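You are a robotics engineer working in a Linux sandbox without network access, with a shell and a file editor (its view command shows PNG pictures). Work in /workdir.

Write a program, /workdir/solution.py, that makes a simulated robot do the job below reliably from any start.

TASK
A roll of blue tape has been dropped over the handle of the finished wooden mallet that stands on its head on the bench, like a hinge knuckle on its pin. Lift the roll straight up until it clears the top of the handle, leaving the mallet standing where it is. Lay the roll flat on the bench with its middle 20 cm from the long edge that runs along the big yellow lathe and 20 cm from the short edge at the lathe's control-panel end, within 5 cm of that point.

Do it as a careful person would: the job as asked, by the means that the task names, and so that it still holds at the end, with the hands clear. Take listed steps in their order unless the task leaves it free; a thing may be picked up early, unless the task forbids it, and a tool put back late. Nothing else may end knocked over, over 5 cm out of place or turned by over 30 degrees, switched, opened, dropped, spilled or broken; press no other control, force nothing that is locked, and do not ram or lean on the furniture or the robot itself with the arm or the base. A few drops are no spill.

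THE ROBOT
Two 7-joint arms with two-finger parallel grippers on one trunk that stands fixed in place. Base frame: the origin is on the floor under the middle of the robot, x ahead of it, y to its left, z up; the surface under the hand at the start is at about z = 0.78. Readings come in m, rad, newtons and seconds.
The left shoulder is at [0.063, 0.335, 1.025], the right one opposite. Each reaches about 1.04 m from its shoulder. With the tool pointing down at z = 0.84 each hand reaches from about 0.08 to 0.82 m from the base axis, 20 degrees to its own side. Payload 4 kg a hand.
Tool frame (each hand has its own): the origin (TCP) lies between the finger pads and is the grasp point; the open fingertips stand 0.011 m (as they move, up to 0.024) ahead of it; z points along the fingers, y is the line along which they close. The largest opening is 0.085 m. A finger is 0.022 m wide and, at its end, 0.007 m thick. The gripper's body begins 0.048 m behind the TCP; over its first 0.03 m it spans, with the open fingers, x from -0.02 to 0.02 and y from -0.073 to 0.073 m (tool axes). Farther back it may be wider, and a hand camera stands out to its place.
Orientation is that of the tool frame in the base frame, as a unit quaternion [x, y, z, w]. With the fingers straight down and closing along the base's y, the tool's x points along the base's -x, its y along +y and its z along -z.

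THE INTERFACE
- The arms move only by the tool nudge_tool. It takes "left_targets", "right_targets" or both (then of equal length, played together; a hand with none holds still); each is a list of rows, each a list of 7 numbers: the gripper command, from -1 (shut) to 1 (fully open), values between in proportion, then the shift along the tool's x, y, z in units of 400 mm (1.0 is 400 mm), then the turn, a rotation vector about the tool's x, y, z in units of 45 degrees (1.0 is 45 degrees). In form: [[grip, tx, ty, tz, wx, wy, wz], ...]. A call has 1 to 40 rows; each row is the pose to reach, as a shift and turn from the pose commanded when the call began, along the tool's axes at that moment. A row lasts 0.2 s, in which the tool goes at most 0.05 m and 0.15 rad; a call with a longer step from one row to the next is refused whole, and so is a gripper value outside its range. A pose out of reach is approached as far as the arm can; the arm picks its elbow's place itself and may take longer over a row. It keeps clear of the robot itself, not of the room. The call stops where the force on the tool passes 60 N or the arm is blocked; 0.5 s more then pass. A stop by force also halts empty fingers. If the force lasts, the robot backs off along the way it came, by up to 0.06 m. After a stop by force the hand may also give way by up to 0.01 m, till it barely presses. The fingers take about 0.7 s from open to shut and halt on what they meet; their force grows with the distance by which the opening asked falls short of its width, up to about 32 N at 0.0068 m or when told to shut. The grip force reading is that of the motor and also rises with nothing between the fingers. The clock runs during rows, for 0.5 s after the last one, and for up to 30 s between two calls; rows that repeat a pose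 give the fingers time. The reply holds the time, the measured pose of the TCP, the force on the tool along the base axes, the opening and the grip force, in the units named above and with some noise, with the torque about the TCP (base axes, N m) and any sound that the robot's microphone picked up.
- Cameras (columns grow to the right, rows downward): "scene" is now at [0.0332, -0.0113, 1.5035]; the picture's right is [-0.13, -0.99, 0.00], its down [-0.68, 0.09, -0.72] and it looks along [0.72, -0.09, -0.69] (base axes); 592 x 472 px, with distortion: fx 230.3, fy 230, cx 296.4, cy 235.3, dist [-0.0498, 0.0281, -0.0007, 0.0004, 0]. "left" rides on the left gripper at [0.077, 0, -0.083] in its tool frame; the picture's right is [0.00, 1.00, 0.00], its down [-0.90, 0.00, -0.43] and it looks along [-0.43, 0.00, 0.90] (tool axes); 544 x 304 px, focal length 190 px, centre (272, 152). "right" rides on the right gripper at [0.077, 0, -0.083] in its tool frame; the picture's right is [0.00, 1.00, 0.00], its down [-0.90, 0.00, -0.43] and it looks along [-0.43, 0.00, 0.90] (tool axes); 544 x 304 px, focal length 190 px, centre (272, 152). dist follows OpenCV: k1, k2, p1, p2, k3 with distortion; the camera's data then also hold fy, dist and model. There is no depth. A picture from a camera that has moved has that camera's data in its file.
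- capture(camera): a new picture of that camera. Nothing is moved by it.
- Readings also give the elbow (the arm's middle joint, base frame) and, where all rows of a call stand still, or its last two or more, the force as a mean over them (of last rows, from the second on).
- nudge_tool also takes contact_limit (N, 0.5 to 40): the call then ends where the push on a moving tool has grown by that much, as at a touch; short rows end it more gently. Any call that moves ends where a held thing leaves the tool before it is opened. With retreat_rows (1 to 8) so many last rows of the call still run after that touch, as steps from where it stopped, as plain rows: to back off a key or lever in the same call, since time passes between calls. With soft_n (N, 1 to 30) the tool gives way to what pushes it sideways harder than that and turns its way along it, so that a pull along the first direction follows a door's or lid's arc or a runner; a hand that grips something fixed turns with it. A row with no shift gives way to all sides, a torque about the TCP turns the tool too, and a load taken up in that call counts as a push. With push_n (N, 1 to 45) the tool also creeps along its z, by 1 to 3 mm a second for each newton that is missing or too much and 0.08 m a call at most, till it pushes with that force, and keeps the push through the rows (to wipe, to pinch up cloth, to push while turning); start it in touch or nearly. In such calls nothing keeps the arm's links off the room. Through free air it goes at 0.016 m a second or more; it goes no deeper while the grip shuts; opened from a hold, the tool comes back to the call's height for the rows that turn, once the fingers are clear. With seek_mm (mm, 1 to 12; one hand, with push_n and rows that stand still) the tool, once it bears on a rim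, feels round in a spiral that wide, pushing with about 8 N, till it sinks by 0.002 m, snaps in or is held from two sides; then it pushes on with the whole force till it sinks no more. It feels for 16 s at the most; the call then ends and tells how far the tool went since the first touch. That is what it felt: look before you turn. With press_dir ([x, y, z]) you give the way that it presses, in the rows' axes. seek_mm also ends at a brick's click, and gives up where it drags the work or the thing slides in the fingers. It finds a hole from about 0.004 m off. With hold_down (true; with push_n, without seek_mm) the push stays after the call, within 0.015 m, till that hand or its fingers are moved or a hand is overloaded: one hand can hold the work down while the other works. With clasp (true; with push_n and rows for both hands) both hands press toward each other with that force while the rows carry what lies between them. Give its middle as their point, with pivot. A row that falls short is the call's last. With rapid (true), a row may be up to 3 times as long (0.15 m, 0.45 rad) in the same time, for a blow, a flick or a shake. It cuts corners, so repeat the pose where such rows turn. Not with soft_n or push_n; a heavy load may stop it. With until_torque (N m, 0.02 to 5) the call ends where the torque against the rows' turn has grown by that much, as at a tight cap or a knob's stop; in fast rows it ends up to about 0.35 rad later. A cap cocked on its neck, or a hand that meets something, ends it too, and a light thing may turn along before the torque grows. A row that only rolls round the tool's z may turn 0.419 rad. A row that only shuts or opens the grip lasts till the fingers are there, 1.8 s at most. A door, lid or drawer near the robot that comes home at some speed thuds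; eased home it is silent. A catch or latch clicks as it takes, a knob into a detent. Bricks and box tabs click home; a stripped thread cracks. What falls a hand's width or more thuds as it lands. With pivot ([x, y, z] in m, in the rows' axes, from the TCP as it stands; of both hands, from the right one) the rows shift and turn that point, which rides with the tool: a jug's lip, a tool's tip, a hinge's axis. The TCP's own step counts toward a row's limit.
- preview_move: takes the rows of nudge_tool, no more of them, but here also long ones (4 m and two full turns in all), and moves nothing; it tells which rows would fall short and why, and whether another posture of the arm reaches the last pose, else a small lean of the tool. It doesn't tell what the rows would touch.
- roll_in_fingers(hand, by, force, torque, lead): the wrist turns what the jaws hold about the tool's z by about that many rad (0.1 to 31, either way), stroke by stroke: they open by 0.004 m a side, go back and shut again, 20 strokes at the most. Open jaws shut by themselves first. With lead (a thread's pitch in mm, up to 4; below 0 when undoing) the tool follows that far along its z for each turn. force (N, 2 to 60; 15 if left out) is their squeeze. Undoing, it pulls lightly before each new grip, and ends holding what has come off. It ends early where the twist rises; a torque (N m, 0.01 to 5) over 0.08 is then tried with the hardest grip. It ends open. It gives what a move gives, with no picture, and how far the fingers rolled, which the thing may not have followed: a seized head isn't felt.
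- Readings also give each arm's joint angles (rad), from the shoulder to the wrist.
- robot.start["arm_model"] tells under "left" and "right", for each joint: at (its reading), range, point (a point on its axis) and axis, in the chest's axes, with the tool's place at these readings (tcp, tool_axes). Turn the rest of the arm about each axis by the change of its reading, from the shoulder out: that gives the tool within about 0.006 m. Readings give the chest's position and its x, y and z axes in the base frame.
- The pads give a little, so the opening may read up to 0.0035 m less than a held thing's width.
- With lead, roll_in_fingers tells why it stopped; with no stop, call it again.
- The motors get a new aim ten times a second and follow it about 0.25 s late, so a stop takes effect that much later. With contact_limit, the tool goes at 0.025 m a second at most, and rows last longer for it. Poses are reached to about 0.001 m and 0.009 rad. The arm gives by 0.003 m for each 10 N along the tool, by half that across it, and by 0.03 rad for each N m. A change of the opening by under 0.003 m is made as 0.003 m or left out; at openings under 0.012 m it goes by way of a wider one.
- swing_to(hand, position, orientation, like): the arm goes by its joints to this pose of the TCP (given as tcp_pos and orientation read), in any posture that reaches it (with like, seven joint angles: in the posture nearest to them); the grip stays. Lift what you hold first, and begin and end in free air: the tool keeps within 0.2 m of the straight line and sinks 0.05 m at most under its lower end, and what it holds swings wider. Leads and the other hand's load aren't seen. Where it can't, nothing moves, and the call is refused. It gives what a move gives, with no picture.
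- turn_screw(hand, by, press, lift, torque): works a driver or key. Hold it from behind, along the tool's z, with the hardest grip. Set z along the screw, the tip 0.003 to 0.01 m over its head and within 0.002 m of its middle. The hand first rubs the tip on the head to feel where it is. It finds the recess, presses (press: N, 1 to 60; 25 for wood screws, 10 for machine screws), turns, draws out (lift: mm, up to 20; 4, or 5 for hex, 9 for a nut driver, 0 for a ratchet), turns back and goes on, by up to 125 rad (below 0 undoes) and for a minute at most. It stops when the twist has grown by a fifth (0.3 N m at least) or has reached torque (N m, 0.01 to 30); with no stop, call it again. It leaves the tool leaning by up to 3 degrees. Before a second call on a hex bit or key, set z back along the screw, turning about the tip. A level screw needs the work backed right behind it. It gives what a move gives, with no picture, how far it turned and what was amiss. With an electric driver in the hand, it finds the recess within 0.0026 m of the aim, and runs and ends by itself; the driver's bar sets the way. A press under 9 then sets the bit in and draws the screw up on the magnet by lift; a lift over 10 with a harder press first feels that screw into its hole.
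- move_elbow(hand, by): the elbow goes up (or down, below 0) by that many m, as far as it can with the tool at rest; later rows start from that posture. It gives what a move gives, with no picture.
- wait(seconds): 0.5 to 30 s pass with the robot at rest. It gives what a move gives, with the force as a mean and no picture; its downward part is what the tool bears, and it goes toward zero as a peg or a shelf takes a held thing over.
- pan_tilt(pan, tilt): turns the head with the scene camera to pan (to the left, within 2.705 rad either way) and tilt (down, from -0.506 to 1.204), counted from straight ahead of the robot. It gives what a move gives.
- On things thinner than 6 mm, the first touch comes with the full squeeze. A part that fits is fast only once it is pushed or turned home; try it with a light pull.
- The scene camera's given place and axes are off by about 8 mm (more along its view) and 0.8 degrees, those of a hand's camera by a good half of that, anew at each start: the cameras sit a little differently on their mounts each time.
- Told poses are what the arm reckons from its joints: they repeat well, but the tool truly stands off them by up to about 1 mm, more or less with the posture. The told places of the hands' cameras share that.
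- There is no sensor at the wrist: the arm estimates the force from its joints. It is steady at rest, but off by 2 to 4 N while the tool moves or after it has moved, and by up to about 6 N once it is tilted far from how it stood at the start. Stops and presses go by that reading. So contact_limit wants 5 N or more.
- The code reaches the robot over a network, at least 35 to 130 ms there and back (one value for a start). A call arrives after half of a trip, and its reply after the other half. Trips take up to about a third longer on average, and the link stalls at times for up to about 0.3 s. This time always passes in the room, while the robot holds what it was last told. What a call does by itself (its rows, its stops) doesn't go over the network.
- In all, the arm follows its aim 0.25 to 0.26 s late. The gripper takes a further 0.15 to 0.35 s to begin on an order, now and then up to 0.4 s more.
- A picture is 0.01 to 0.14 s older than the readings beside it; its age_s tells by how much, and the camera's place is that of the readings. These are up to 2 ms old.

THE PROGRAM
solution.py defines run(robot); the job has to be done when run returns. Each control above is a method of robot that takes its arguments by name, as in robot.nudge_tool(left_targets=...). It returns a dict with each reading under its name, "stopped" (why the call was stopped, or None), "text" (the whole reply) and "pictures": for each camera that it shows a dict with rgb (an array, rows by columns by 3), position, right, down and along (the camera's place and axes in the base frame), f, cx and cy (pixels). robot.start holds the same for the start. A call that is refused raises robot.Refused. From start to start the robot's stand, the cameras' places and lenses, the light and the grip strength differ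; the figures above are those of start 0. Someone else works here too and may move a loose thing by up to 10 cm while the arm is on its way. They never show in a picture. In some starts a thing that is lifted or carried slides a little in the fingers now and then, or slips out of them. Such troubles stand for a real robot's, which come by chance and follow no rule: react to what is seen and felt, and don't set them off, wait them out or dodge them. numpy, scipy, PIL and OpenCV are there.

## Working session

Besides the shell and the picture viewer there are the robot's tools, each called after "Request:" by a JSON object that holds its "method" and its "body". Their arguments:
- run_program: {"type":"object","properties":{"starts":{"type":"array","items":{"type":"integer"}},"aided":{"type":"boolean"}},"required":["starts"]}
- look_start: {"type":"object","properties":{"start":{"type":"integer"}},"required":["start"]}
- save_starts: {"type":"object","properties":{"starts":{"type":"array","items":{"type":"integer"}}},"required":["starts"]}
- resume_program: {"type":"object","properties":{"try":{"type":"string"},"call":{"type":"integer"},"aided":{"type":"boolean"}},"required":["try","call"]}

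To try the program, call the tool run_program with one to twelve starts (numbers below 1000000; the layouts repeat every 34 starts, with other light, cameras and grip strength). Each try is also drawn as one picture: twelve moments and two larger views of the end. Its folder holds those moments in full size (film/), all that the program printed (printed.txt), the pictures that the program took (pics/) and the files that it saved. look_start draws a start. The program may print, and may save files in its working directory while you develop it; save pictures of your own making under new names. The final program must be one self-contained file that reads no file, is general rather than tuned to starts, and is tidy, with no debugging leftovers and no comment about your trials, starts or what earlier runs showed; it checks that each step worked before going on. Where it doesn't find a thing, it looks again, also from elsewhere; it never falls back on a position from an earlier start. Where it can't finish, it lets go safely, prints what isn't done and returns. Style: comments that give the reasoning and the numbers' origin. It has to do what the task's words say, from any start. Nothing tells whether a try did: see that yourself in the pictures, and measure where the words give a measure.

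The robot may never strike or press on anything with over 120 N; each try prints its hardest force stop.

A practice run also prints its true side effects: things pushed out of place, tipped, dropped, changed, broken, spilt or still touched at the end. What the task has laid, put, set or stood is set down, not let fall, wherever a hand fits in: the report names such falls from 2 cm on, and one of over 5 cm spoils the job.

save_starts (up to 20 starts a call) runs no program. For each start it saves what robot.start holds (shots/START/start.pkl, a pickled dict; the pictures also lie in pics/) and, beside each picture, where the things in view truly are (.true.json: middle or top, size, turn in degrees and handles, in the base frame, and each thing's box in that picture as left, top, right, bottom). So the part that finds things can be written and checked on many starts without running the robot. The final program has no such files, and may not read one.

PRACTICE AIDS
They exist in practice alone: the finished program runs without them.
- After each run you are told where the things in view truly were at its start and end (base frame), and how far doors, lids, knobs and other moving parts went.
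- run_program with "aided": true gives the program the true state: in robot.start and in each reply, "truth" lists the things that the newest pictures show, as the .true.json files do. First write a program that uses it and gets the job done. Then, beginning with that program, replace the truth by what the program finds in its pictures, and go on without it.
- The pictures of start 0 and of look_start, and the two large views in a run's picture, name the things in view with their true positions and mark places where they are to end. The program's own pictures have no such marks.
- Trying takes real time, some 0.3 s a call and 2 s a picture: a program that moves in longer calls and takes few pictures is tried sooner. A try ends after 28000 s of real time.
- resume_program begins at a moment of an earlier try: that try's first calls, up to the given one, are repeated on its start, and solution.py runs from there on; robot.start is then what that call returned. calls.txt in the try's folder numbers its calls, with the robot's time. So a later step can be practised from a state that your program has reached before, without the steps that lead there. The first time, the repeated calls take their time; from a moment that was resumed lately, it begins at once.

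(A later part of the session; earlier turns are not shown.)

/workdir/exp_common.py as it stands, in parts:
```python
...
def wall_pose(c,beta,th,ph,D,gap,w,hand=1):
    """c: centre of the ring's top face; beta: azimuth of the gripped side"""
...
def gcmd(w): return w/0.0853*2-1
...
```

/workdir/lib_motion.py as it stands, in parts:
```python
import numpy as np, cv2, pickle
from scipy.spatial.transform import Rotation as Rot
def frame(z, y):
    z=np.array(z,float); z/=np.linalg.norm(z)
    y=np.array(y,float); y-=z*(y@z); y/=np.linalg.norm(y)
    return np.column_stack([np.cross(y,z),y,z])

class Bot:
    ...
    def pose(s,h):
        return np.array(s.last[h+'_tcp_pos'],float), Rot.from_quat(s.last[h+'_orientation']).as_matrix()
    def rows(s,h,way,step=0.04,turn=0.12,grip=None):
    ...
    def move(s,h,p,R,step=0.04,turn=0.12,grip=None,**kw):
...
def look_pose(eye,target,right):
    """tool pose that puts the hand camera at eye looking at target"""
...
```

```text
2, 0.91], 0, -90.0), ('finishe', [0.58, -0.02, 0.92], 0, -90.0)] 0.034 0.0 [2.0, 2.7, -1.7]
move left [ 0.5224 -0.0091  0.9298] err [0.0002 0.0004 0.0006] 0.005 None F [1.2, 2.2, -1.7] w 0.026 pics []
move left [ 0.5224 -0.0091  0.9298] err [-0.0003 -0.0008 -0.001 ] 0.006 None F [-0.2, 2.0, -2.0] w 0.0192 pics []
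## shut [('masking', [0.575, -0.019, 0.91], 8, -88.0), ('finishe', [0.58, -0.02, 0.92], 0, -90.0)] 0.0192 38.9 [-0.2, 2.0, -2.0]
move left [ 0.5194 -0.009   0.9598] err [-0.0003  0.0006  0.0008] 0.004 None F [1.2, 3.8, -3.1] w 0.0192 pics []
## up1 [('masking', [0.573, -0.017, 0.942], 8, -88.0), ('finishe', [0.58, -0.02, 0.92], 0, -90.0)] 0.0192 39.4 [1.2, 3.8, -3.1]
move left [ 0.5194 -0.009   1.1298] err [-0.0004 -0.0008 -0.0002] 0.006 None F [1.0, 2.2, -3.3] w 0.0192 pics []
## up2 [('masking', [0.573, -0.019, 1.111], 8, -88.0), ('finishe', [0.58, -0.02, 0.92], 0, -90.0)] 0.0192 38.8 [1.0, 2.2, -3.3]
move left [0.7491 0.0341 1.137 ] err [-0.0107 -0.0018 -0.0003] 0.017 None F [2.1, 3.9, -2.9] w 0.0176 pics []
## over [('masking', [0.789, 0.026, 1.111], 3, -83.0), ('finishe', [0.58, -0.02, 0.92], 0, -90.0)] 0.0176 38.4 [2.1, 3.9, -2.9]
move left [0.7491 0.0341 0.8385] err [ 0.0007 -0.0002 -0.0001] 0.007 None F [1.4, 3.0, -1.0] w 0.0176 pics []
## low [('masking', [0.8, 0.028, 0.812], 3, -83.0), ('finishe', [0.58, -0.02, 0.92], 0, -90.0)] 0.0176 38.8 [1.4, 3.0, -1.0]
move left [0.7491 0.0341 0.8085] err [-0.0002  0.0001  0.0134] 0.006 stopped in row 9 (left hand): the force on the tool changed by as much as was asked; the commanded pose now lies on the row's line, as far along as the tool got F [1.5, 2.7, 0.6] w 0.0176 pics []
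## touch [('masking', [0.799, 0.028, 0.795], 3, -83.0), ('finishe', [0.58, -0.02, 0.92], 0, -90.0)] 0.0176 38.7 [1.5, 2.7, 0.6]
move left [0.7489 0.0342 0.8219] err [-0.0002  0.     -0.0003] 0.003 None F [1.3, 2.4, -0.4] w 0.0364 pics []
## open [('masking', [0.798, 0.03, 0.793], 1, -86.0), ('finishe', [0.58, -0.02, 0.92], 0, -90.0)] 0.0364 0.0 [1.3, 2.4, -0.4]
move left [0.7489 0.0342 0.8619] err [-0.0005  0.0001 -0.0002] 0.003 None F [1.9, 3.2, -2.3] w 0.0364 pics []
## off [('masking', [0.801, 0.033, 0.794], 2, -84.0), ('finishe', [0.58, -0.02, 0.92], 0, -90.0)] 0.0364 0.1 [1.9, 3.2, -2.3]
move left [0.7489 0.0342 1.0219] err [ 0.0003 -0.0004 -0.0008] 0.007 None F [1.5, 2.6, -1.6] w 0.0364 pics []
## end [('masking', [0.802, 0.035, 0.794], 2, -82.0), ('finishe', [0.58, -0.02, 0.92], 0, -90.0)] 0.0364 0.0 [1.5, 2.6, -1.6]

start 8: the program ran to its end; ended at 37 s after 31 calls; force stops 0; side effects: none; picture: runs/007_start8/film.png
truly, at the start (base frame, m): masking tape middle [0.53, -0.07, 0.91], turned -90.0 degrees; turning bench top [0.71, -0.445, 0.78], turned -90.0 degrees; finished carving mallet middle [0.53, -0.07, 0.92], turned -90.0 degrees
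truly, at the end (base frame, m): masking tape middle [0.749, -0.026, 0.793], turned -89.0 degrees; turning bench top [0.71, -0.445, 0.78], turned -90.0 degrees; finished carving mallet middle [0.53, -0.07, 0.92], turned -90.0 degrees; tool rest lock lever middle [0.984, -0.1, 0.981], turned to 0.0 degrees (shut 0.0, open 90.0); banjo lock lever middle [0.973, -0.19, 0.895], turned to -0.0 degrees (shut 0.0, open 50.0); tool rest post middle [1.043, -0.1, 0.993], slid to -0.0 (shut -0.024, open 0.025); tool rest middle [1.056, -0.097, 1.098], turned to 0.0 degrees (shut -25.0, open 25.0); roughing gouge middle [0.876, -0.23, 0.8], turned 91.0 degrees; outside calipers middle [0.645, -0.336, 0.781], turned -90.0 degrees; caliper leg middle [0.596, -0.312, 0.784], turned to 0.0 degrees (shut 0.0, open 45.0); centre punch middle [0.517, -0.328, 0.786], turned -86.0 degrees; stop button middle [1.034, 0.232, 1.085], slid to -0.0 (shut 0.0, open 0.004); belt cover hand nut middle [1.028, 0.242, 0.932], turned to 0.0 degrees (shut 0.0, open 360.0); tool rest banjo middle [1.115, -0.104, 0.911], slid to -0.0 (shut -0.03, open 0.07); coarse sanding block middle [0.53, -0.54, 0.795], turned -94.0 degrees
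truly, parts that move: caliper leg turns from 0 (shut) to 45 (open) degrees: 0 at the start, 0 to 0 on the way, 0 at the end; left bench drawer slides from 0 (shut) to 340 (open) mm: 0 at the start, 0 to 0 on the way, 0 at the end; tool rest lock lever turns from 0 (shut) to 90 (open) degrees: 0 at the start, 0 to 0 on the way, 0 at the end; tool rest turns from -25 (shut) to 25 (open) degrees: 0 at the start, 0 to 0 on the way, 0 at the end; tool rest post slides from -24 (shut) to 25 (open) mm: -0 at the start, -0 to -0 on the way, -0 at the end; banjo lock lever turns from 0 (shut) to 50 (open) degrees: -0 at the start, -0 to -0 on the way, -0 at the end; direction knob turns from -30 (shut) to 30 (open) degrees: -30 at the start, -30 to -30 on the way, -30 at the end; stop button slides from 0 (shut) to 4 (open) mm: -0 at the start, -0 to -0 on the way, -0 at the end
[0.53, -0.07, 0.92], 0, -90.0)] 0.0339 0.1 [-1.3, -1.2, 1.1]
move left [ 0.4724 -0.0591  0.9298] err [ 0.      0.0001 -0.0006] 0.01 None F [0.7, -0.6, 1.7] w 0.0262 pics []
move left [ 0.4724 -0.0591  0.9298] err [-0.0003  0.0004 -0.0001] 0.003 None F [0.0, -0.4, 0.6] w 0.0189 pics []
## shut [('masking', [0.525, -0.069, 0.91], 9, -89.0), ('finishe', [0.53, -0.07, 0.92], 0, -90.0)] 0.0189 20.5 [0.0, -0.4, 0.6]
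move left [ 0.4694 -0.059   0.9598] err [ 0.0001 -0.0001  0.0002] 0.003 None F [-0.6, -0.8, -0.9] w 0.0189 pics []
## up1 [('masking', [0.523, -0.069, 0.941], 9, -89.0), ('finishe', [0.53, -0.07, 0.92], 0, -90.0)] 0.0189 20.2 [-0.6, -0.8, -0.9]
move left [ 0.4694 -0.059   1.1298] err [-0.0004 -0.0011  0.0006] 0.008 None F [0.1, 0.2, -1.6] w 0.0189 pics []
## up2 [('masking', [0.522, -0.069, 1.111], 9, -89.0), ('finishe', [0.53, -0.07, 0.92], 0, -90.0)] 0.0189 21.1 [0.1, 0.2, -1.6]
move left [ 0.7007 -0.0162  1.1385] err [0.     0.0004 0.0001] 0.006 None F [-1.0, -0.5, -0.6] w 0.0189 pics []
## over [('masking', [0.749, -0.025, 1.111], 1, -89.0), ('finishe', [0.53, -0.07, 0.92], 0, -90.0)] 0.0189 20.7 [-1.0, -0.5, -0.6]
move left [ 0.7007 -0.0162  0.84  ] err [-0.0006  0.     -0.002 ] 0.006 None F [-0.4, -0.6, 0.2] w 0.0189 pics []
## low [('masking', [0.749, -0.026, 0.811], 1, -89.0), ('finishe', [0.53, -0.07, 0.92], 0, -90.0)] 0.0189 20.6 [-0.4, -0.6, 0.2]
move left [ 0.7007 -0.0162  0.81  ] err [-0.0003 -0.0009  0.01  ] 0.003 stopped in row 10 (left hand): the force on the tool changed by as much as was asked; the commanded pose now lies on the row's line, as far along as the tool got F [0.6, 1.0, 1.7] w 0.0189 pics []
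## touch [('masking', [0.75, -0.026, 0.793], 0, -88.0), ('finishe', [0.53, -0.07, 0.92], 0, -90.0)] 0.0189 20.9 [0.6, 1.0, 1.7]
move left [ 0.7004 -0.0171  0.82  ] err [ 0.0001  0.001  -0.0002] 0.0 None F [0.5, -0.2, 0.8] w 0.0364 pics []
## open [('masking', [0.749, -0.026, 0.793], 0, -89.0), ('finishe', [0.53, -0.07, 0.92], 0, -90.0)] 0.0364 0.1 [0.5, -0.2, 0.8]
move left [ 0.7004 -0.0171  0.86  ] err [-0.0007 -0.0007  0.0001] 0.001 None F [0.0, -0.5, -0.4] w 0.036 pics []
## off [('masking', [0.749, -0.026, 0.793], 0, -89.0), ('finishe', [0.53, -0.07, 0.92], 0, -90.0)] 0.036 0.0 [0.0, -0.5, -0.4]
move left [ 0.7004 -0.0171  1.02  ] err [-0.0001  0.0006 -0.0002] 0.003 None F [0.1, -0.2, 0.3] w 0.036 pics []
## end [('masking', [0.749, -0.026, 0.793], 0, -89.0), ('finishe', [0.53, -0.07, 0.92], 0, -90.0)] 0.036 0.1 [0.1, -0.2, 0.3]

start 9: the program ran to its end; ended at 22 s after 19 calls; force stops 0; side effects: none; picture: runs/007_start9/film.png
truly, at the start (base frame, m): masking tape middle [0.58, -0.07, 0.91], turned -90.0 degrees; turning bench top [0.76, -0.445, 0.78], turned -90.0 degrees; finished carving mallet middle [0.58, -0.07, 0.92], turned -90.0 degrees
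truly, at the end (base frame, m): masking tape middle [0.577, -0.066, 0.91], turned -87.0 degrees; turning bench top [0.76, -0.445, 0.78], turned -90.0 degrees; finished carving mallet middle [0.58, -0.07, 0.92], turned -90.0 degrees; centre punch middle [0.567, -0.328, 0.786], turned -86.0 degrees; caliper leg middle [0.646, -0.311, 0.784], turned to 0.0 degrees (shut 0.0, open 45.0)
truly, parts that move: caliper leg turns from 0 (shut) to 45 (open) degrees: 0 at the start, 0 to 0 on the way, 0 at the end; left bench drawer slides from 0 (shut) to 340 (open) mm: 0 at the start, 0 to 0 on the way, 0 at the end
move right [ 0.33 -0.38  1.15] err [ 0.0001  0.0001 -0.0005] 0.004 None F [0.8, -0.5, -1.0] w 0.0851 pics []
move left [0.42 0.   1.15] err [ 0.0003 -0.0006 -0.0008] 0.005 None F [3.1, 0.6, 1.4] w 0.0851 pics []
## cal_open [('masking', [0.58, -0.07, 0.91], 0, -90.0), ('finishe', [0.58, -0.07, 0.92], 0, -90.0)] 0.0851 0.0 [3.1, 0.6, 1.4]
move left [0.42 0.   1.15] err [-0.0009  0.0002  0.0008] 0.003 None F [2.9, 0.0, 1.1] w 0.034 pics []
## cal_narrow [('masking', [0.58, -0.07, 0.91], 0, -90.0), ('finishe', [0.58, -0.07, 0.92], 0, -90.0)] 0.034 0.1 [2.9, 0.0, 1.1]
move left [ 0.4617 -0.057   1.0458] err [ 0.     -0.0006  0.0003] 0.005 None F [2.6, 0.9, 3.8] w 0.034 pics []
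## far [('masking', [0.58, -0.07, 0.91], 0, -90.0), ('finishe', [0.58, -0.07, 0.92], 0, -90.0)] 0.034 0.2 [2.6, 0.9, 3.8]
move left [ 0.4971 -0.0582  0.9583] err [ 0.0005  0.0007 -0.0006] 0.008 None F [1.2, 2.4, 3.0] w 0.034 pics []
## near [('masking', [0.58, -0.07, 0.91], 0, -90.0), ('finishe', [0.58, -0.07, 0.92], 0, -90.0)] 0.034 0.1 [1.2, 2.4, 3.0]
move left [ 0.5196 -0.059   0.9507] err [-0.0004 -0.      0.0005] 0.004 None F [1.3, 0.8, 2.1] w 0.034 pics []
move left [ 0.5264 -0.0592  0.9298] err [-0.0003 -0.0003  0.    ] 0.003 None F [1.6, 0.5, 2.1] w 0.034 pics []
## in [('masking', [0.58, -0.07, 0.91], 0, -90.0), ('finishe', [0.58, -0.07, 0.92], 0, -90.0)] 0.034 0.1 [1.6, 0.5, 2.1]
move left [ 0.5224 -0.0591  0.9298] err [ 0.      0.001  -0.0004] 0.003 None F [2.5, 0.8, 1.4] w 0.026 pics []
move left [ 0.5224 -0.0591  0.9298] err [ 0.0005 -0.0008 -0.0006] 0.003 None F [2.1, 0.7, 1.2] w 0.0196 pics []
## shut [('masking', [0.576, -0.069, 0.91], 8, -89.0), ('finishe', [0.58, -0.07, 0.92], 0, -90.0)] 0.0196 20.3 [2.1, 0.7, 1.2]
move left [ 0.5194 -0.059   0.9598] err [ 0.     -0.0004 -0.0014] 0.008 stopped in row 6 (left hand): the held thing left the tool; the commanded pose is now the measured one F [2.8, -0.2, 1.9] w 0.0 pics []
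## up1 [('masking', [0.577, -0.066, 0.91], 9, -87.0), ('finishe', [0.58, -0.07, 0.92], 0, -90.0)] 0.0 16.4 [2.8, -0.2, 1.9]
move left [ 0.5194 -0.059   1.1298] err [-0.0003  0.0004  0.0002] 0.003 None F [1.8, 0.1, 2.3] w 0.0 pics []
## up2 [('masking', [0.577, -0.066, 0.91], 9, -87.0), ('finishe', [0.58, -0.07, 0.92], 0, -90.0)] 0.0 16.1 [1.8, 0.1, 2.3]

start 10: the program ran to its end; ended at 36 s after 31 calls; force stops 0; side effects: none; picture: runs/007_start10/film.png
truly, at the start (base frame, m): masking tape middle [0.53, -0.02, 0.91], turned -90.0 degrees; turning bench top [0.71, -0.395, 0.78], turned -90.0 degrees; finished carving mallet middle [0.53, -0.02, 0.92], turned -90.0 degrees
truly, at the end (base frame, m): masking tape middle [0.765, 0.036, 0.792], turned -73.0 degrees; turning bench top [0.71, -0.395, 0.78], turned -90.0 degrees; finished carving mallet middle [0.53, -0.02, 0.92], turned -90.0 degrees; tool rest lock lever middle [0.984, -0.05, 0.981], turned to 0.0 degrees (shut 0.0, open 90.0); banjo lock lever middle [0.973, -0.14, 0.895], turned to -0.0 degrees (shut 0.0, open 50.0); tool rest post middle [1.043, -0.05, 0.993], slid to -0.0 (shut -0.024, open 0.025); tool rest middle [1.056, -0.047, 1.098], turned to -0.0 degrees (shut -25.0, open 25.0); roughing gouge middle [0.876, -0.18, 0.799], turned 91.0 degrees; outside calipers middle [0.645, -0.286, 0.781], turned -90.0 degrees; caliper leg middle [0.596, -0.262, 0.784], turned to 0.0 degrees (shut 0.0, open 45.0); coarse sanding block middle [0.53, -0.49, 0.795], turned -94.0 degrees; centre punch middle [0.517, -0.278, 0.786], turned -86.0 degrees; belt cover hand nut middle [1.028, 0.292, 0.932], turned to 0.0 degrees (shut 0.0, open 360.0); tool rest banjo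 middle [1.115, -0.054, 0.911], slid to -0.0 (shut -0.03, open 0.07); direction knob middle [1.018, 0.292, 1.187], turned to -30.0 degrees (shut -30.0, open 30.0)
truly, parts that move: caliper leg turns from 0 (shut) to 45 (open) degrees: 0 at the start, 0 to 0 on the way, 0 at the end; left bench drawer slides from 0 (shut) to 340 (open) mm: 0 at the start, 0 to 0 on the way, 0 at the end; tool rest lock lever turns from 0 (shut) to 90 (open) degrees: 0 at the start, 0 to 0 on the way, 0 at the end; tool rest turns from -25 (shut) to 25 (open) degrees: 0 at the start, 0 to 0 on the way, -0 at the end; tool rest post slides from -24 (shut) to 25 (open) mm: -0 at the start, -0 to -0 on the way, -0 at the end; banjo lock lever turns from 0 (shut) to 50 (open) degrees: -0 at the start, -0 to -0 on the way, -0 at the end; direction knob turns from -30 (shut) to 30 (open) degrees: -30 at the start, -30 to -30 on the way, -30 at the end; stop button slides from 0 (shut) to 4 (open) mm: -0 at the start, -0 to -0 on the way, -0 at the end
nishe', [0.53, -0.02, 0.92], 0, -90.0)] 0.0339 0.0 [-0.6, -2.3, 2.3]
move left [ 0.4724 -0.0091  0.9298] err [ 0.0002 -0.0006  0.0005] 0.008 None F [-0.2, -1.1, 1.1] w 0.0264 pics []
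move left [ 0.4724 -0.0091  0.9298] err [-0.0019 -0.      0.0001] 0.006 None F [-2.1, -2.2, 1.5] w 0.018 pics []
## shut [('masking', [0.524, -0.018, 0.91], 11, -87.0), ('finishe', [0.53, -0.02, 0.92], 0, -90.0)] 0.018 27.8 [-2.1, -2.2, 1.5]
move left [ 0.4694 -0.009   0.9598] err [ 0.001   0.0002 -0.0004] 0.002 None F [0.2, -1.2, -0.1] w 0.0177 pics []
## up1 [('masking', [0.524, -0.018, 0.938], 10, -86.0), ('finishe', [0.53, -0.02, 0.92], 0, -90.0)] 0.0177 28.0 [0.2, -1.2, -0.1]
move left [ 0.4694 -0.009   1.1298] err [-0.0002  0.0004  0.0002] 0.002 None F [-1.6, -1.9, -1.4] w 0.0177 pics []
## up2 [('masking', [0.522, -0.017, 1.109], 10, -86.0), ('finishe', [0.53, -0.02, 0.92], 0, -90.0)] 0.0177 27.7 [-1.6, -1.9, -1.4]
move left [0.7017 0.0332 1.1389] err [ 0.0005  0.0006 -0.0009] 0.01 None F [-2.9, -1.0, -0.4] w 0.0177 pics []
## over [('masking', [0.751, 0.025, 1.108], 3, -86.0), ('finishe', [0.53, -0.02, 0.92], 0, -90.0)] 0.0177 28.3 [-2.9, -1.0, -0.4]
move left [0.7017 0.0332 0.8424] err [0.0002 0.0017 0.0007] 0.007 None F [-0.8, -0.5, 0.1] w 0.0177 pics []
## low [('masking', [0.751, 0.027, 0.812], 2, -85.0), ('finishe', [0.53, -0.02, 0.92], 0, -90.0)] 0.0177 27.7 [-0.8, -0.5, 0.1]
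move left [0.7017 0.0332 0.8124] err [-0.0002 -0.0001  0.0114] 0.008 stopped in row 10 (left hand): the force on the tool changed by as much as was asked; the commanded pose now lies on the row's line, as far along as the tool got F [0.0, -1.2, 0.9] w 0.0177 pics []
## touch [('masking', [0.751, 0.026, 0.794], 0, -84.0), ('finishe', [0.53, -0.02, 0.92], 0, -90.0)] 0.0177 27.6 [0.0, -1.2, 0.9]
move left [0.7015 0.0331 0.8238] err [0.0001 0.     0.0001] 0.011 None F [-0.6, -1.6, 1.0] w 0.0357 pics []
## open [('masking', [0.758, 0.026, 0.794], 0, -78.0), ('finishe', [0.53, -0.02, 0.92], 0, -90.0)] 0.0357 0.4 [-0.6, -1.6, 1.0]
move left [0.7015 0.0331 0.8638] err [-0.0006  0.0001  0.0005] 0.006 None F [-1.7, -1.1, 0.7] w 0.0357 pics []
## off [('masking', [0.765, 0.036, 0.792], 0, -73.0), ('finishe', [0.53, -0.02, 0.92], 0, -90.0)] 0.0357 0.0 [-1.7, -1.1, 0.7]
move left [0.7015 0.0331 1.0238] err [ 0.001  -0.0005 -0.0002] 0.008 None F [-0.2, -2.0, 0.9] w 0.0357 pics []
## end [('masking', [0.765, 0.036, 0.792], 0, -73.0), ('finishe', [0.53, -0.02, 0.92], 0, -90.0)] 0.0357 0.0 [-0.2, -2.0, 0.9]

start 11: the program ran to its end; ended at 37 s after 31 calls; force stops 0; side effects: none; picture: runs/007_start11/film.png
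truly, at the start (base frame, m): masking tape middle [0.58, -0.02, 0.91], turned -90.0 degrees; turning bench top [0.76, -0.395, 0.78], turned -90.0 degrees; finished carving mallet middle [0.58, -0.02, 0.92], turned -90.0 degrees
truly, at the end (base frame, m): masking tape middle [0.801, 0.027, 0.794], turned -83.0 degrees; turning bench top [0.76, -0.395, 0.78], turned -90.0 degrees; finished carving mallet middle [0.58, -0.02, 0.92], turned -90.0 degrees; tool rest lock lever middle [1.034, -0.05, 0.981], turned to 0.0 degrees (shut 0.0, open 90.0); banjo lock lever middle [1.023, -0.14, 0.895], turned to -0.0 degrees (shut 0.0, open 50.0); tool rest post middle [1.093, -0.05, 0.993], slid to -0.0 (shut -0.024, open 0.025); tool rest middle [1.106, -0.047, 1.098], turned to -0.0 degrees (shut -25.0, open 25.0); roughing gouge middle [0.926, -0.18, 0.799], turned 91.0 degrees; outside calipers middle [0.695, -0.286, 0.781], turned -90.0 degrees; caliper leg middle [0.646, -0.261, 0.784], turned to 0.0 degrees (shut 0.0, open 45.0); centre punch middle [0.567, -0.278, 0.786], turned -86.0 degrees; belt cover hand nut middle [1.078, 0.292, 0.932], turned to 0.0 degrees (shut 0.0, open 360.0); tool rest banjo middle [1.166, -0.054, 0.911], slid to -0.0 (shut -0.03, open 0.07); coarse sanding block middle [0.58, -0.49, 0.795], turned -94.0 degrees
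truly, parts that move: caliper leg turns from 0 (shut) to 45 (open) degrees: 0 at the start, 0 to 0 on the way, 0 at the end; left bench drawer slides from 0 (shut) to 340 (open) mm: 0 at the start, 0 to 0 on the way, 0 at the end; tool rest lock lever turns from 0 (shut) to 90 (open) degrees: 0 at the start, 0 to 0 on the way, 0 at the end; tool rest turns from -25 (shut) to 25 (open) degrees: 0 at the start, 0 to 0 on the way, -0 at the end; tool rest post slides from -24 (shut) to 25 (open) mm: -0 at the start, -0 to -0 on the way, -0 at the end; banjo lock lever turns from 0 (shut) to 50 (open) degrees: -0 at the start, -0 to -0 on the way, -0 at the end; tool rest banjo slides from -30 (shut) to 70 (open) mm: -0 at the start, -0 to -0 on the way, -0 at the end; belt cover hand nut turns from 0 (shut) to 360 (open) degrees: 0 at the start, 0 to 0 on the way, 0 at the end
8, -0.02, 0.91], 0, -90.0), ('finishe', [0.58, -0.02, 0.92], 0, -90.0)] 0.0335 0.1 [0.4, 0.9, -1.6]
move left [ 0.5224 -0.0091  0.9298] err [0.     0.0007 0.0006] 0.006 None F [0.6, 0.7, -0.5] w 0.0255 pics []
move left [ 0.5224 -0.0091  0.9298] err [-0.0004 -0.0007 -0.0008] 0.006 None F [-1.4, -0.4, -1.6] w 0.0195 pics []
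## shut [('masking', [0.575, -0.019, 0.91], 9, -90.0), ('finishe', [0.58, -0.02, 0.92], 0, -90.0)] 0.0195 32.6 [-1.4, -0.4, -1.6]
move left [ 0.5194 -0.009   0.9598] err [0.0009 0.0004 0.0008] 0.004 None F [0.0, 0.8, -2.4] w 0.0195 pics []
## up1 [('masking', [0.573, -0.018, 0.942], 9, -90.0), ('finishe', [0.58, -0.02, 0.92], 0, -90.0)] 0.0195 32.1 [0.0, 0.8, -2.4]
move left [ 0.5194 -0.009   1.1298] err [-0.0003 -0.0007 -0.0003] 0.006 None F [-1.1, -0.2, -2.8] w 0.018 pics []
## up2 [('masking', [0.573, -0.018, 1.111], 12, -87.0), ('finishe', [0.58, -0.02, 0.92], 0, -90.0)] 0.018 33.0 [-1.1, -0.2, -2.8]
move left [0.7511 0.0331 1.1404] err [-0.0293 -0.0065 -0.002 ] 0.029 None F [0.1, 2.4, -2.5] w 0.018 pics []
## over [('masking', [0.771, 0.018, 1.11], 1, -87.0), ('finishe', [0.58, -0.02, 0.92], 0, -90.0)] 0.018 33.0 [0.1, 2.4, -2.5]
move left [0.7511 0.0331 0.8419] err [0.0006 0.0005 0.0006] 0.007 None F [-0.1, 0.8, -1.9] w 0.018 pics []
## low [('masking', [0.8, 0.025, 0.814], 0, -87.0), ('finishe', [0.58, -0.02, 0.92], 0, -90.0)] 0.018 32.9 [-0.1, 0.8, -1.9]
move left [0.7511 0.0331 0.8119] err [-0.      0.0002  0.0104] 0.008 stopped in row 10 (left hand): the force on the tool changed by as much as was asked; the commanded pose now lies on the row's line, as far along as the tool got F [0.9, 0.4, -0.1] w 0.018 pics []
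## touch [('masking', [0.8, 0.026, 0.793], 0, -86.0), ('finishe', [0.58, -0.02, 0.92], 0, -90.0)] 0.018 32.9 [0.9, 0.4, -0.1]
move left [0.7511 0.0333 0.8223] err [-0.0002 -0.0001 -0.0002] 0.01 None F [0.4, 1.2, -1.4] w 0.036 pics []
## open [('masking', [0.796, 0.024, 0.793], 1, -82.0), ('finishe', [0.58, -0.02, 0.92], 0, -90.0)] 0.036 0.0 [0.4, 1.2, -1.4]
move left [0.7511 0.0333 0.8623] err [-0.0001  0.0004  0.0004] 0.002 None F [-1.1, 0.0, -1.4] w 0.036 pics []
## off [('masking', [0.8, 0.027, 0.793], 1, -82.0), ('finishe', [0.58, -0.02, 0.92], 0, -90.0)] 0.036 0.1 [-1.1, 0.0, -1.4]
move left [0.7511 0.0333 1.0223] err [ 0.0007 -0.0002 -0.0009] 0.005 None F [-0.3, 1.0, -2.5] w 0.036 pics []
## end [('masking', [0.801, 0.027, 0.793], 1, -83.0), ('finishe', [0.58, -0.02, 0.92], 0, -90.0)] 0.036 0.1 [-0.3, 1.0, -2.5]
```

```bash
cd /workdir; cat > show2.py <<'E'
import cv2,numpy as np,pickle,sys,os
tags=sys.argv[1].split(','); rows=[]
for run in sys.argv[2:]:
    r=[]
    for t in tags:
        f=f'runs/{run}/{t}.pkl'
        b=pickle.load(open(f,'rb'))['pic']['rgb'][:,:,::-1] if os.path.exists(f) else np.zeros((304,544,3),'u1')
        b=cv2.resize(b[50:280,110:380],None,fx=1.4,fy=1.4,interpolation=cv2.INTER_CUBIC); cv2.putText(b,run[4:]+' '+t,(4,16),0,0.55,(0,0,255),2); r.append(b)
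    rows.append(np.hstack(r))
cv2.imwrite('pics/z0.png',np.vstack(rows))
E
python show2.py up2,low,touch,open,off 007_start3 007_start10 007_start4 007_start2
```

```text
(no output)
```

View /workdir/pics/z0.png

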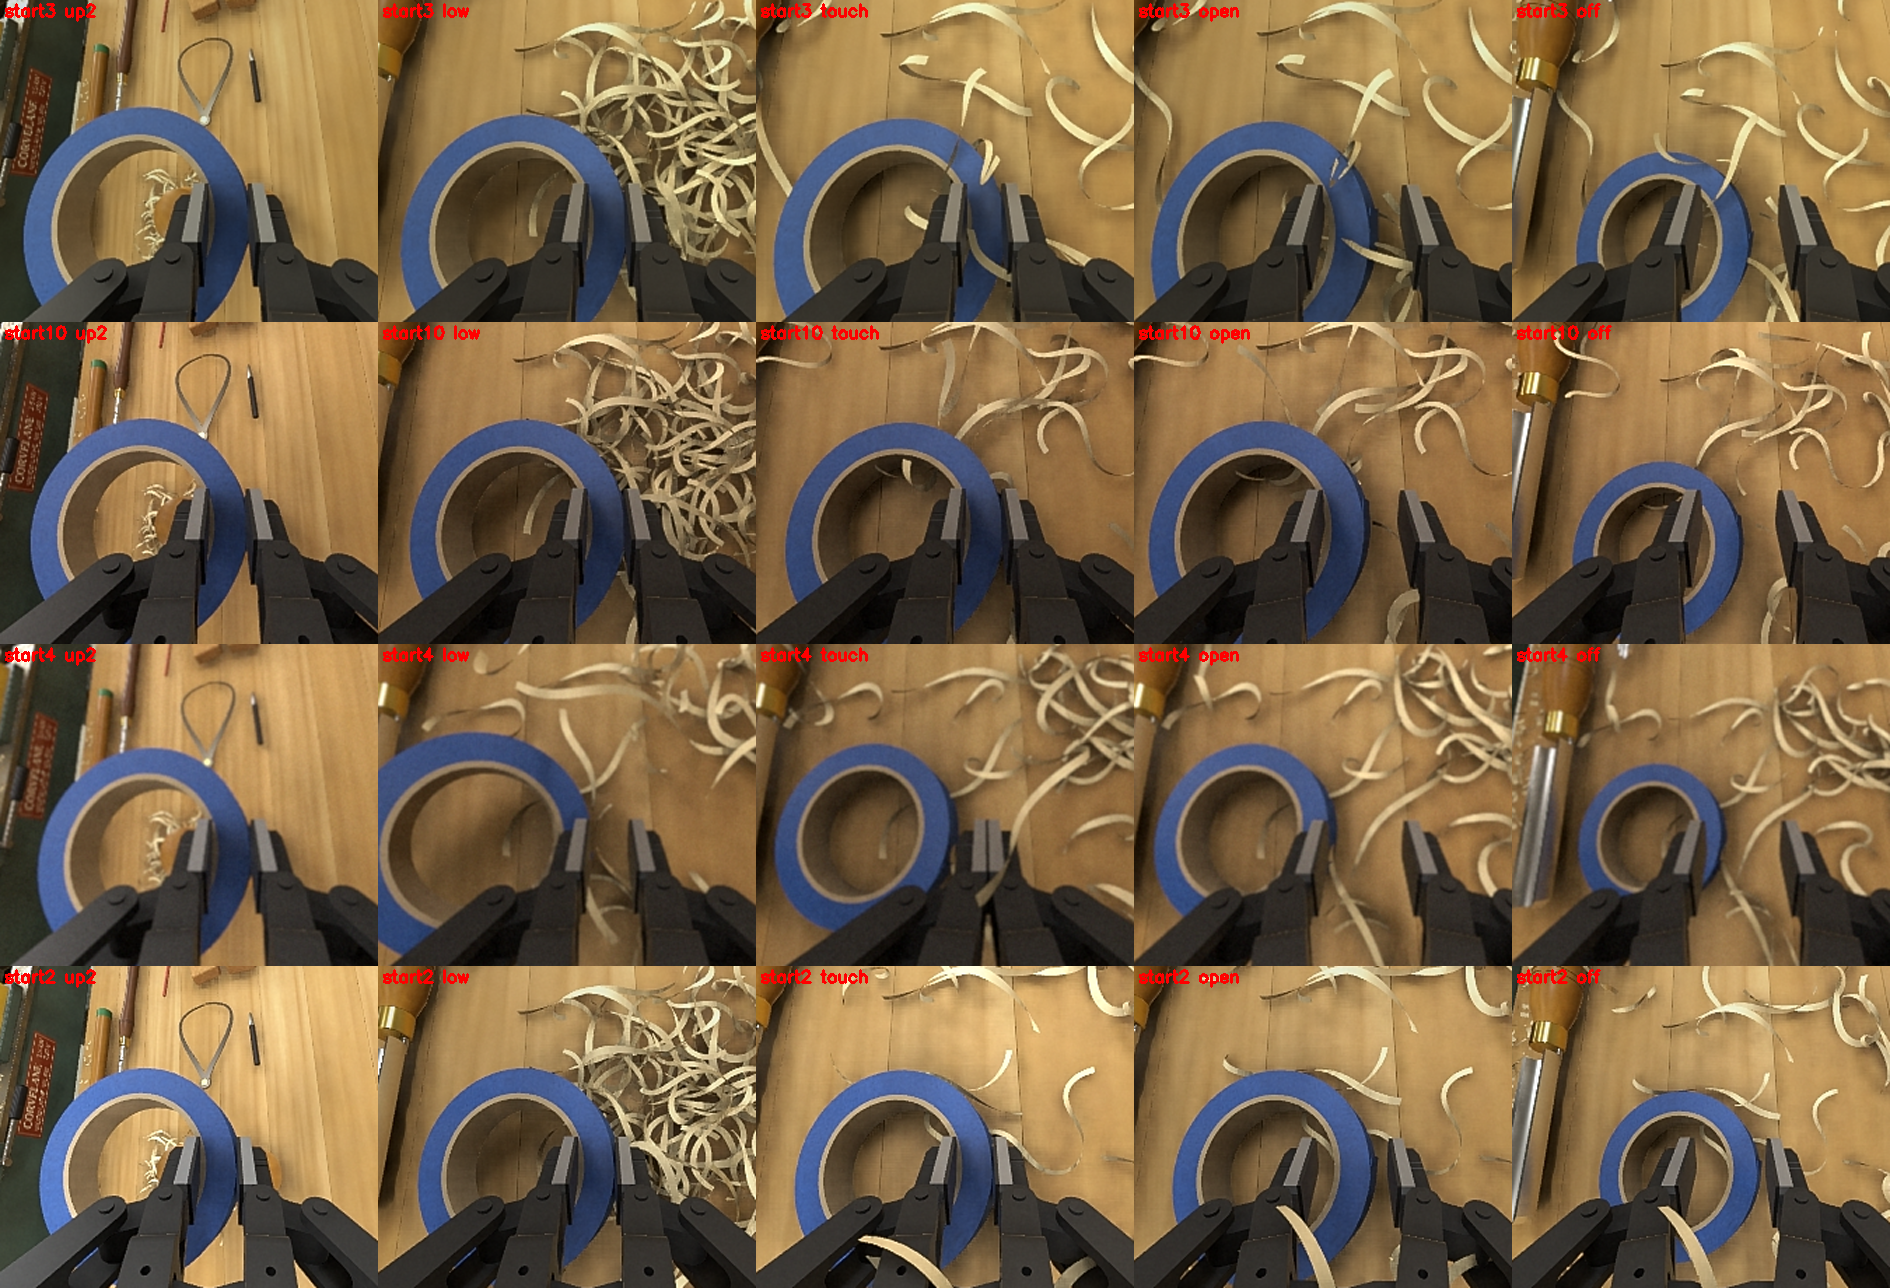

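```bash
cd /workdir; sed -i "s/^import numpy as np, cv2, pickle/import numpy as np, cv2, pickle, builtins\ndef print(*a):\n    with open('log.txt','a') as f: builtins.print(*a,file=f)/" lib_motion.py
cat > exp3.py <<'E'
def run(robot):
    b=Bot(robot)
    T={x['name'][:7]:x for x in robot.start['truth']}
    c=np.array(T['masking']['centre']); c[2]=0.923
    goal=np.array(T['turning']['top'])+[0.04,0.42,0]
    D=frame([0,0,-1],[0,1,0])
    b.move('right',np.array([0.33,-0.38,1.15]),D)
    beta=np.radians(165); w=0.034
    p,R,dn,out=wall_pose(c,beta,np.radians(TH),np.radians(PH),DD,GAP,w,hand=-1)
    rad=np.array([np.cos(beta),np.sin(beta),0])
    def rec(tag):
        r=robot.capture(camera='left')
        pickle.dump(dict(pic=r['pictures']['left'],read={k:v for k,v in r.items() if k!='pictures'},last={k:v for k,v in b.last.items() if k!='pictures'},truth=r['truth']),open(tag+'.pkl','wb'))
        T={x['name'][:7]:x for x in r['truth']}
        q,Q=b.pose('left')
        rel=Q.T@(np.array(T['masking']['centre'])-q) if 'masking' in T else np.zeros(3)
        print('##',tag,b.last['time_s'],*[(T[k]['centre'],T[k]['tilt'],T[k]['yaw']) for k in('masking','finishe') if k in T],b.last['left_width'],b.last['left_finger_force'],np.round(rel*1e3),(b.last['stopped'] or '')[:50])
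        return T
    b.move('left',*look_pose(goal+[-0.10,0,0.36],goal,[-0.5,-1,0]),) if False else None
    b.move('left',p-dn*0.08+rad*0.04+[0,0,0.04],R,grip=gcmd(w)); T=rec('far')
    b.move('left',p-dn*0.03+rad*0.02,R,step=0.02); T=rec('near')
    c2=np.array(T['masking']['centre']); c2[2]=0.923; p=p+c2-c; c=c2
    b.move('left',p-dn*0.025,R,step=0.005)
    b.move('left',p,R,step=0.003); rec('in')
    b.move('left',p+rad*0.005,R,grip=gcmd(0.026),step=0.002)
    b.move('left',p+rad*0.005,R,grip=-1); rec('shut')
    for i,h in enumerate((0.01,0.03,0.08,0.14,0.21)):
        b.move('left',p+rad*0.007+[0,0,h],R,step=0.006 if h<0.05 else 0.012); T=rec(f'up{i}')
        if b.last['left_width']<0.01: return
    p2,R2=b.pose('left'); cc=np.array(T['masking']['centre'])
    K=Rot.from_rotvec(np.cross(rad,[0,0,1])*np.radians(T['masking']['tilt'])).as_matrix()
    off=K@(p2-cc); R3=K@R2
    goal=goal+[0.03,0.015,0]
    for i,(u,h) in enumerate(((0.6,0.32),(0.75,0.2),(1,0.12),(1,0.05))):
        q=cc+(goal-cc)*u; q[2]=0.78+h
        b.move('left',q+off,R3,step=0.02); rec(f'c{i}')
        if b.last['left_width']<0.01: return
    b.move('left',goal+off+[0,0,0.0125-0.01],R3,step=0.003,contact_limit=6); rec('touch')
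    p4,R4=b.pose('left')
    b.move('left',p4,R4,grip=gcmd(0.036)); rec('open')
    b.move('left',p4+[0,0,0.04],R4,step=0.01); rec('off')
    b.move('left',p4+[0,0,0.15],R4); rec('end')
E
(cat lib_motion.py exp_common.py; echo "TH,PH,DD,GAP=15,22,0.015,0.001"; cat exp3.py) > solution.py
```

```text
(no output)
```

Request:
{"method": "run_program", "body": {"starts": [0,3,4,5,9], "aided": true}}

```text
start 0: the program ran to its end; ended at 17 s after 17 calls; force stops 0; side effects: none; picture: runs/008_start0/film.png
truly, at the start (base frame, m): masking tape middle [0.53, -0.07, 0.91], turned -90.0 degrees; turning bench top [0.71, -0.445, 0.78], turned -90.0 degrees; finished carving mallet middle [0.53, -0.07, 0.92], turned -90.0 degrees
truly, at the end (base frame, m): masking tape middle [0.518, -0.079, 0.907], turned -88.0 degrees; turning bench top [0.71, -0.445, 0.78], turned -90.0 degrees; finished carving mallet middle [0.53, -0.07, 0.92], turned -90.0 degrees; centre punch middle [0.517, -0.328, 0.786], turned -86.0 degrees; caliper leg middle [0.596, -0.312, 0.784], turned to 0.0 degrees (shut 0.0, open 45.0); left bench drawer middle [0.438, -0.178, 0.651], slid to 0.0 (shut 0.0, open 0.34); outside calipers middle [0.645, -0.336, 0.781], turned -90.0 degrees; coarse sanding block middle [0.53, -0.54, 0.795], turned -94.0 degrees
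truly, parts that move: left bench drawer slides from 0 (shut) to 340 (open) mm: 0 at the start, 0 to 0 on the way, 0 at the end; caliper leg turns from 0 (shut) to 45 (open) degrees: 0 at the start, 0 to 0 on the way, 0 at the end

start 3: the program ran to its end; ended at 42 s after 37 calls; force stops 0; side effects: none; picture: runs/008_start3/film.png
truly, at the start (base frame, m): masking tape middle [0.58, -0.02, 0.91], turned -90.0 degrees; turning bench top [0.76, -0.395, 0.78], turned -90.0 degrees; finished carving mallet middle [0.58, -0.02, 0.92], turned -90.0 degrees
truly, at the end (base frame, m): masking tape middle [0.826, 0.04, 0.792], turned -91.0 degrees; turning bench top [0.76, -0.395, 0.78], turned -90.0 degrees; finished carving mallet middle [0.58, -0.02, 0.92], turned -90.0 degrees; tool rest lock lever middle [1.034, -0.05, 0.981], turned to 0.0 degrees (shut 0.0, open 90.0); banjo lock lever middle [1.023, -0.14, 0.895], turned to -0.0 degrees (shut 0.0, open 50.0); roughing gouge middle [0.926, -0.18, 0.799], turned 91.0 degrees; outside calipers middle [0.695, -0.286, 0.781], turned -90.0 degrees; caliper leg middle [0.646, -0.262, 0.784], turned to 0.0 degrees (shut 0.0, open 45.0); tool rest post middle [1.093, -0.05, 0.993], slid to -0.0 (shut -0.024, open 0.025); centre punch middle [0.567, -0.278, 0.786], turned -86.0 degrees; left bench drawer middle [0.488, -0.128, 0.651], slid to 0.0 (shut 0.0, open 0.34); tool rest banjo middle [1.165, -0.054, 0.911], slid to 0.0 (shut -0.03, open 0.07); tool rest middle [1.106, -0.047, 1.098], turned to 0.0 degrees (shut -25.0, open 25.0); stop button middle [1.084, 0.282, 1.085], slid to -0.0 (shut 0.0, open 0.004); coarse sanding block middle [0.58, -0.49, 0.795], turned -94.0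 degrees
truly, parts that move: left bench drawer slides from 0 (shut) to 340 (open) mm: 0 at the start, 0 to 0 on the way, 0 at the end; caliper leg turns from 0 (shut) to 45 (open) degrees: 0 at the start, 0 to 0 on the way, 0 at the end; tool rest lock lever turns from 0 (shut) to 90 (open) degrees: 0 at the start, 0 to 0 on the way, 0 at the end; tool rest turns from -25 (shut) to 25 (open) degrees: 0 at the start, 0 to 0 on the way, 0 at the end; banjo lock lever turns from 0 (shut) to 50 (open) degrees: -0 at the start, -0 to -0 on the way, -0 at the end; tool rest post slides from -24 (shut) to 25 (open) mm: -0 at the start, -0 to -0 on the way, -0 at the end; tool rest banjo slides from -30 (shut) to 70 (open) mm: -0 at the start, -0 to -0 on the way, 0 at the end; stop button slides from 0 (shut) to 4 (open) mm: -0 at the start, -0 to -0 on the way, -0 at the end

start 4: the program ran to its end; ended at 42 s after 37 calls; force stops 0; side effects: none; picture: runs/008_start4/film.png
truly, at the start (base frame, m): masking tape middle [0.53, -0.07, 0.91], turned -90.0 degrees; turning bench top [0.71, -0.445, 0.78], turned -90.0 degrees; finished carving mallet middle [0.53, -0.07, 0.92], turned -90.0 degrees
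truly, at the end (base frame, m): masking tape middle [0.798, 0.025, 0.795], turned -74.0 degrees; turning bench top [0.71, -0.445, 0.78], turned -90.0 degrees; finished carving mallet middle [0.53, -0.07, 0.92], turned -90.0 degrees; tool rest lock lever middle [0.984, -0.1, 0.981], turned to 0.0 degrees (shut 0.0, open 90.0); banjo lock lever middle [0.973, -0.19, 0.895], turned to -0.0 degrees (shut 0.0, open 50.0); roughing gouge middle [0.876, -0.23, 0.799], turned 91.0 degrees; outside calipers middle [0.645, -0.336, 0.781], turned -90.0 degrees; caliper leg middle [0.596, -0.312, 0.784], turned to 0.0 degrees (shut 0.0, open 45.0); tool rest post middle [1.043, -0.1, 0.993], slid to -0.0 (shut -0.024, open 0.025); centre punch middle [0.517, -0.328, 0.786], turned -86.0 degrees; tool rest banjo middle [1.115, -0.104, 0.911], slid to -0.0 (shut -0.03, open 0.07); left bench drawer middle [0.438, -0.178, 0.651], slid to 0.0 (shut 0.0, open 0.34); tool rest middle [1.056, -0.097, 1.098], turned to 0.0 degrees (shut -25.0, open 25.0); coarse sanding block middle [0.53, -0.54, 0.795], turned -94.0 degrees; stop button middle [1.034, 0.232, 1.085], slid to -0.0 (shut 0.0, open 0.004)
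truly, parts that move: left bench drawer slides from 0 (shut) to 340 (open) mm: 0 at the start, 0 to 0 on the way, 0 at the end; caliper leg turns from 0 (shut) to 45 (open) degrees: 0 at the start, 0 to 0 on the way, 0 at the end; tool rest lock lever turns from 0 (shut) to 90 (open) degrees: 0 at the start, 0 to 0 on the way, 0 at the end; banjo lock lever turns from 0 (shut) to 50 (open) degrees: -0 at the start, -0 to -0 on the way, -0 at the end; tool rest post slides from -24 (shut) to 25 (open) mm: -0 at the start, -0 to -0 on the way, -0 at the end; tool rest turns from -25 (shut) to 25 (open) degrees: 0 at the start, 0 to 0 on the way, 0 at the end; tool rest banjo slides from -30 (shut) to 70 (open) mm: -0 at the start, -0 to -0 on the way, -0 at the end; stop button slides from 0 (shut) to 4 (open) mm: -0 at the start, -0 to -0 on the way, -0 at the end

start 5: the program ran to its end; ended at 46 s after 38 calls; force stops 0; side effects: none; picture: runs/008_start5/film.png
truly, at the start (base frame, m): masking tape middle [0.58, -0.07, 0.91], turned -90.0 degrees; turning bench top [0.76, -0.445, 0.78], turned -90.0 degrees; finished carving mallet middle [0.58, -0.07, 0.92], turned -90.0 degrees
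truly, at the end (base frame, m): masking tape middle [0.791, 0.015, 0.793], turned -107.0 degrees; turning bench top [0.76, -0.445, 0.78], turned -90.0 degrees; finished carving mallet middle [0.58, -0.07, 0.92], turned -90.0 degrees; tool rest lock lever middle [1.034, -0.1, 0.981], turned to 0.0 degrees (shut 0.0, open 90.0); banjo lock lever middle [1.023, -0.19, 0.895], turned to -0.0 degrees (shut 0.0, open 50.0); roughing gouge middle [0.926, -0.23, 0.799], turned 91.0 degrees; outside calipers middle [0.695, -0.336, 0.781], turned -90.0 degrees; caliper leg middle [0.646, -0.311, 0.784], turned to 0.0 degrees (shut 0.0, open 45.0); tool rest post middle [1.093, -0.1, 0.993], slid to -0.0 (shut -0.024, open 0.025); centre punch middle [0.567, -0.328, 0.786], turned -86.0 degrees; left bench drawer middle [0.488, -0.178, 0.651], slid to 0.0 (shut 0.0, open 0.34); tool rest middle [1.106, -0.097, 1.098], turned to -0.0 degrees (shut -25.0, open 25.0); tool rest banjo middle [1.166, -0.104, 0.911], slid to -0.0 (shut -0.03, open 0.07); stop button middle [1.084, 0.232, 1.085], slid to -0.0 (shut 0.0, open 0.004)
truly, parts that move: left bench drawer slides from 0 (shut) to 340 (open) mm: 0 at the start, 0 to 0 on the way, 0 at the end; caliper leg turns from 0 (shut) to 45 (open) degrees: 0 at the start, 0 to 0 on the way, 0 at the end; tool rest lock lever turns from 0 (shut) to 90 (open) degrees: 0 at the start, 0 to 0 on the way, 0 at the end; banjo lock lever turns from 0 (shut) to 50 (open) degrees: -0 at the start, -0 to -0 on the way, -0 at the end; tool rest post slides from -24 (shut) to 25 (open) mm: -0 at the start, -0 to -0 on the way, -0 at the end; tool rest turns from -25 (shut) to 25 (open) degrees: 0 at the start, 0 to 0 on the way, -0 at the end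; belt cover hand nut turns from 0 (shut) to 360 (open) degrees: 0 at the start, 0 to 0 on the way, 0 at the end; stop button slides from 0 (shut) to 4 (open) mm: -0 at the start, -0 to -0 on the way, -0 at the end

start 9: the program ran to its end; ended at 39 s after 37 calls; force stops 0; side effects: masking tape tipped; picture: runs/008_start9/film.png
truly, at the start (base frame, m): masking tape middle [0.58, -0.07, 0.91], turned -90.0 degrees; turning bench top [0.76, -0.445, 0.78], turned -90.0 degrees; finished carving mallet middle [0.58, -0.07, 0.92], turned -90.0 degrees
truly, at the end (base frame, m): masking tape middle [0.851, -0.097, 0.792], turned -14.0 degrees; turning bench top [0.76, -0.445, 0.78], turned -90.0 degrees; finished carving mallet middle [0.58, -0.07, 0.92], turned -90.0 degrees; tool rest lock lever middle [1.034, -0.1, 0.981], turned to 0.0 degrees (shut 0.0, open 90.0); banjo lock lever middle [1.023, -0.19, 0.895], turned to -0.0 degrees (shut 0.0, open 50.0); outside calipers middle [0.695, -0.336, 0.781], turned -90.0 degrees; caliper leg middle [0.646, -0.311, 0.784], turned to 0.0 degrees (shut 0.0, open 45.0); tool rest post middle [1.093, -0.1, 0.993], slid to -0.0 (shut -0.024, open 0.025); roughing gouge middle [0.926, -0.23, 0.799], turned 91.0 degrees; centre punch middle [0.567, -0.328, 0.786], turned -86.0 degrees; tool rest middle [1.106, -0.097, 1.098], turned to -0.0 degrees (shut -25.0, open 25.0); left bench drawer middle [0.488, -0.178, 0.651], slid to 0.0 (shut 0.0, open 0.34); tool rest banjo middle [1.166, -0.104, 0.911], slid to -0.0 (shut -0.03, open 0.07)
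truly, parts that move: left bench drawer slides from 0 (shut) to 340 (open) mm: 0 at the start, 0 to 0 on the way, 0 at the end; caliper leg turns from 0 (shut) to 45 (open) degrees: 0 at the start, 0 to 0 on the way, 0 at the end; tool rest lock lever turns from 0 (shut) to 90 (open) degrees: 0 at the start, 0 to 0 on the way, 0 at the end; banjo lock lever turns from 0 (shut) to 50 (open) degrees: -0 at the start, -0 to -0 on the way, -0 at the end; tool rest post slides from -24 (shut) to 25 (open) mm: -0 at the start, -0 to -0 on the way, -0 at the end; tool rest turns from -25 (shut) to 25 (open) degrees: 0 at the start, 0 to 0 on the way, -0 at the end; belt cover hand nut turns from 0 (shut) to 360 (open) degrees: 0 at the start, 0 to 0 on the way, 0 at the end; stop button slides from 0 (shut) to 4 (open) mm: -0 at the start, -0 to -0 on the way, -0 at the end
```

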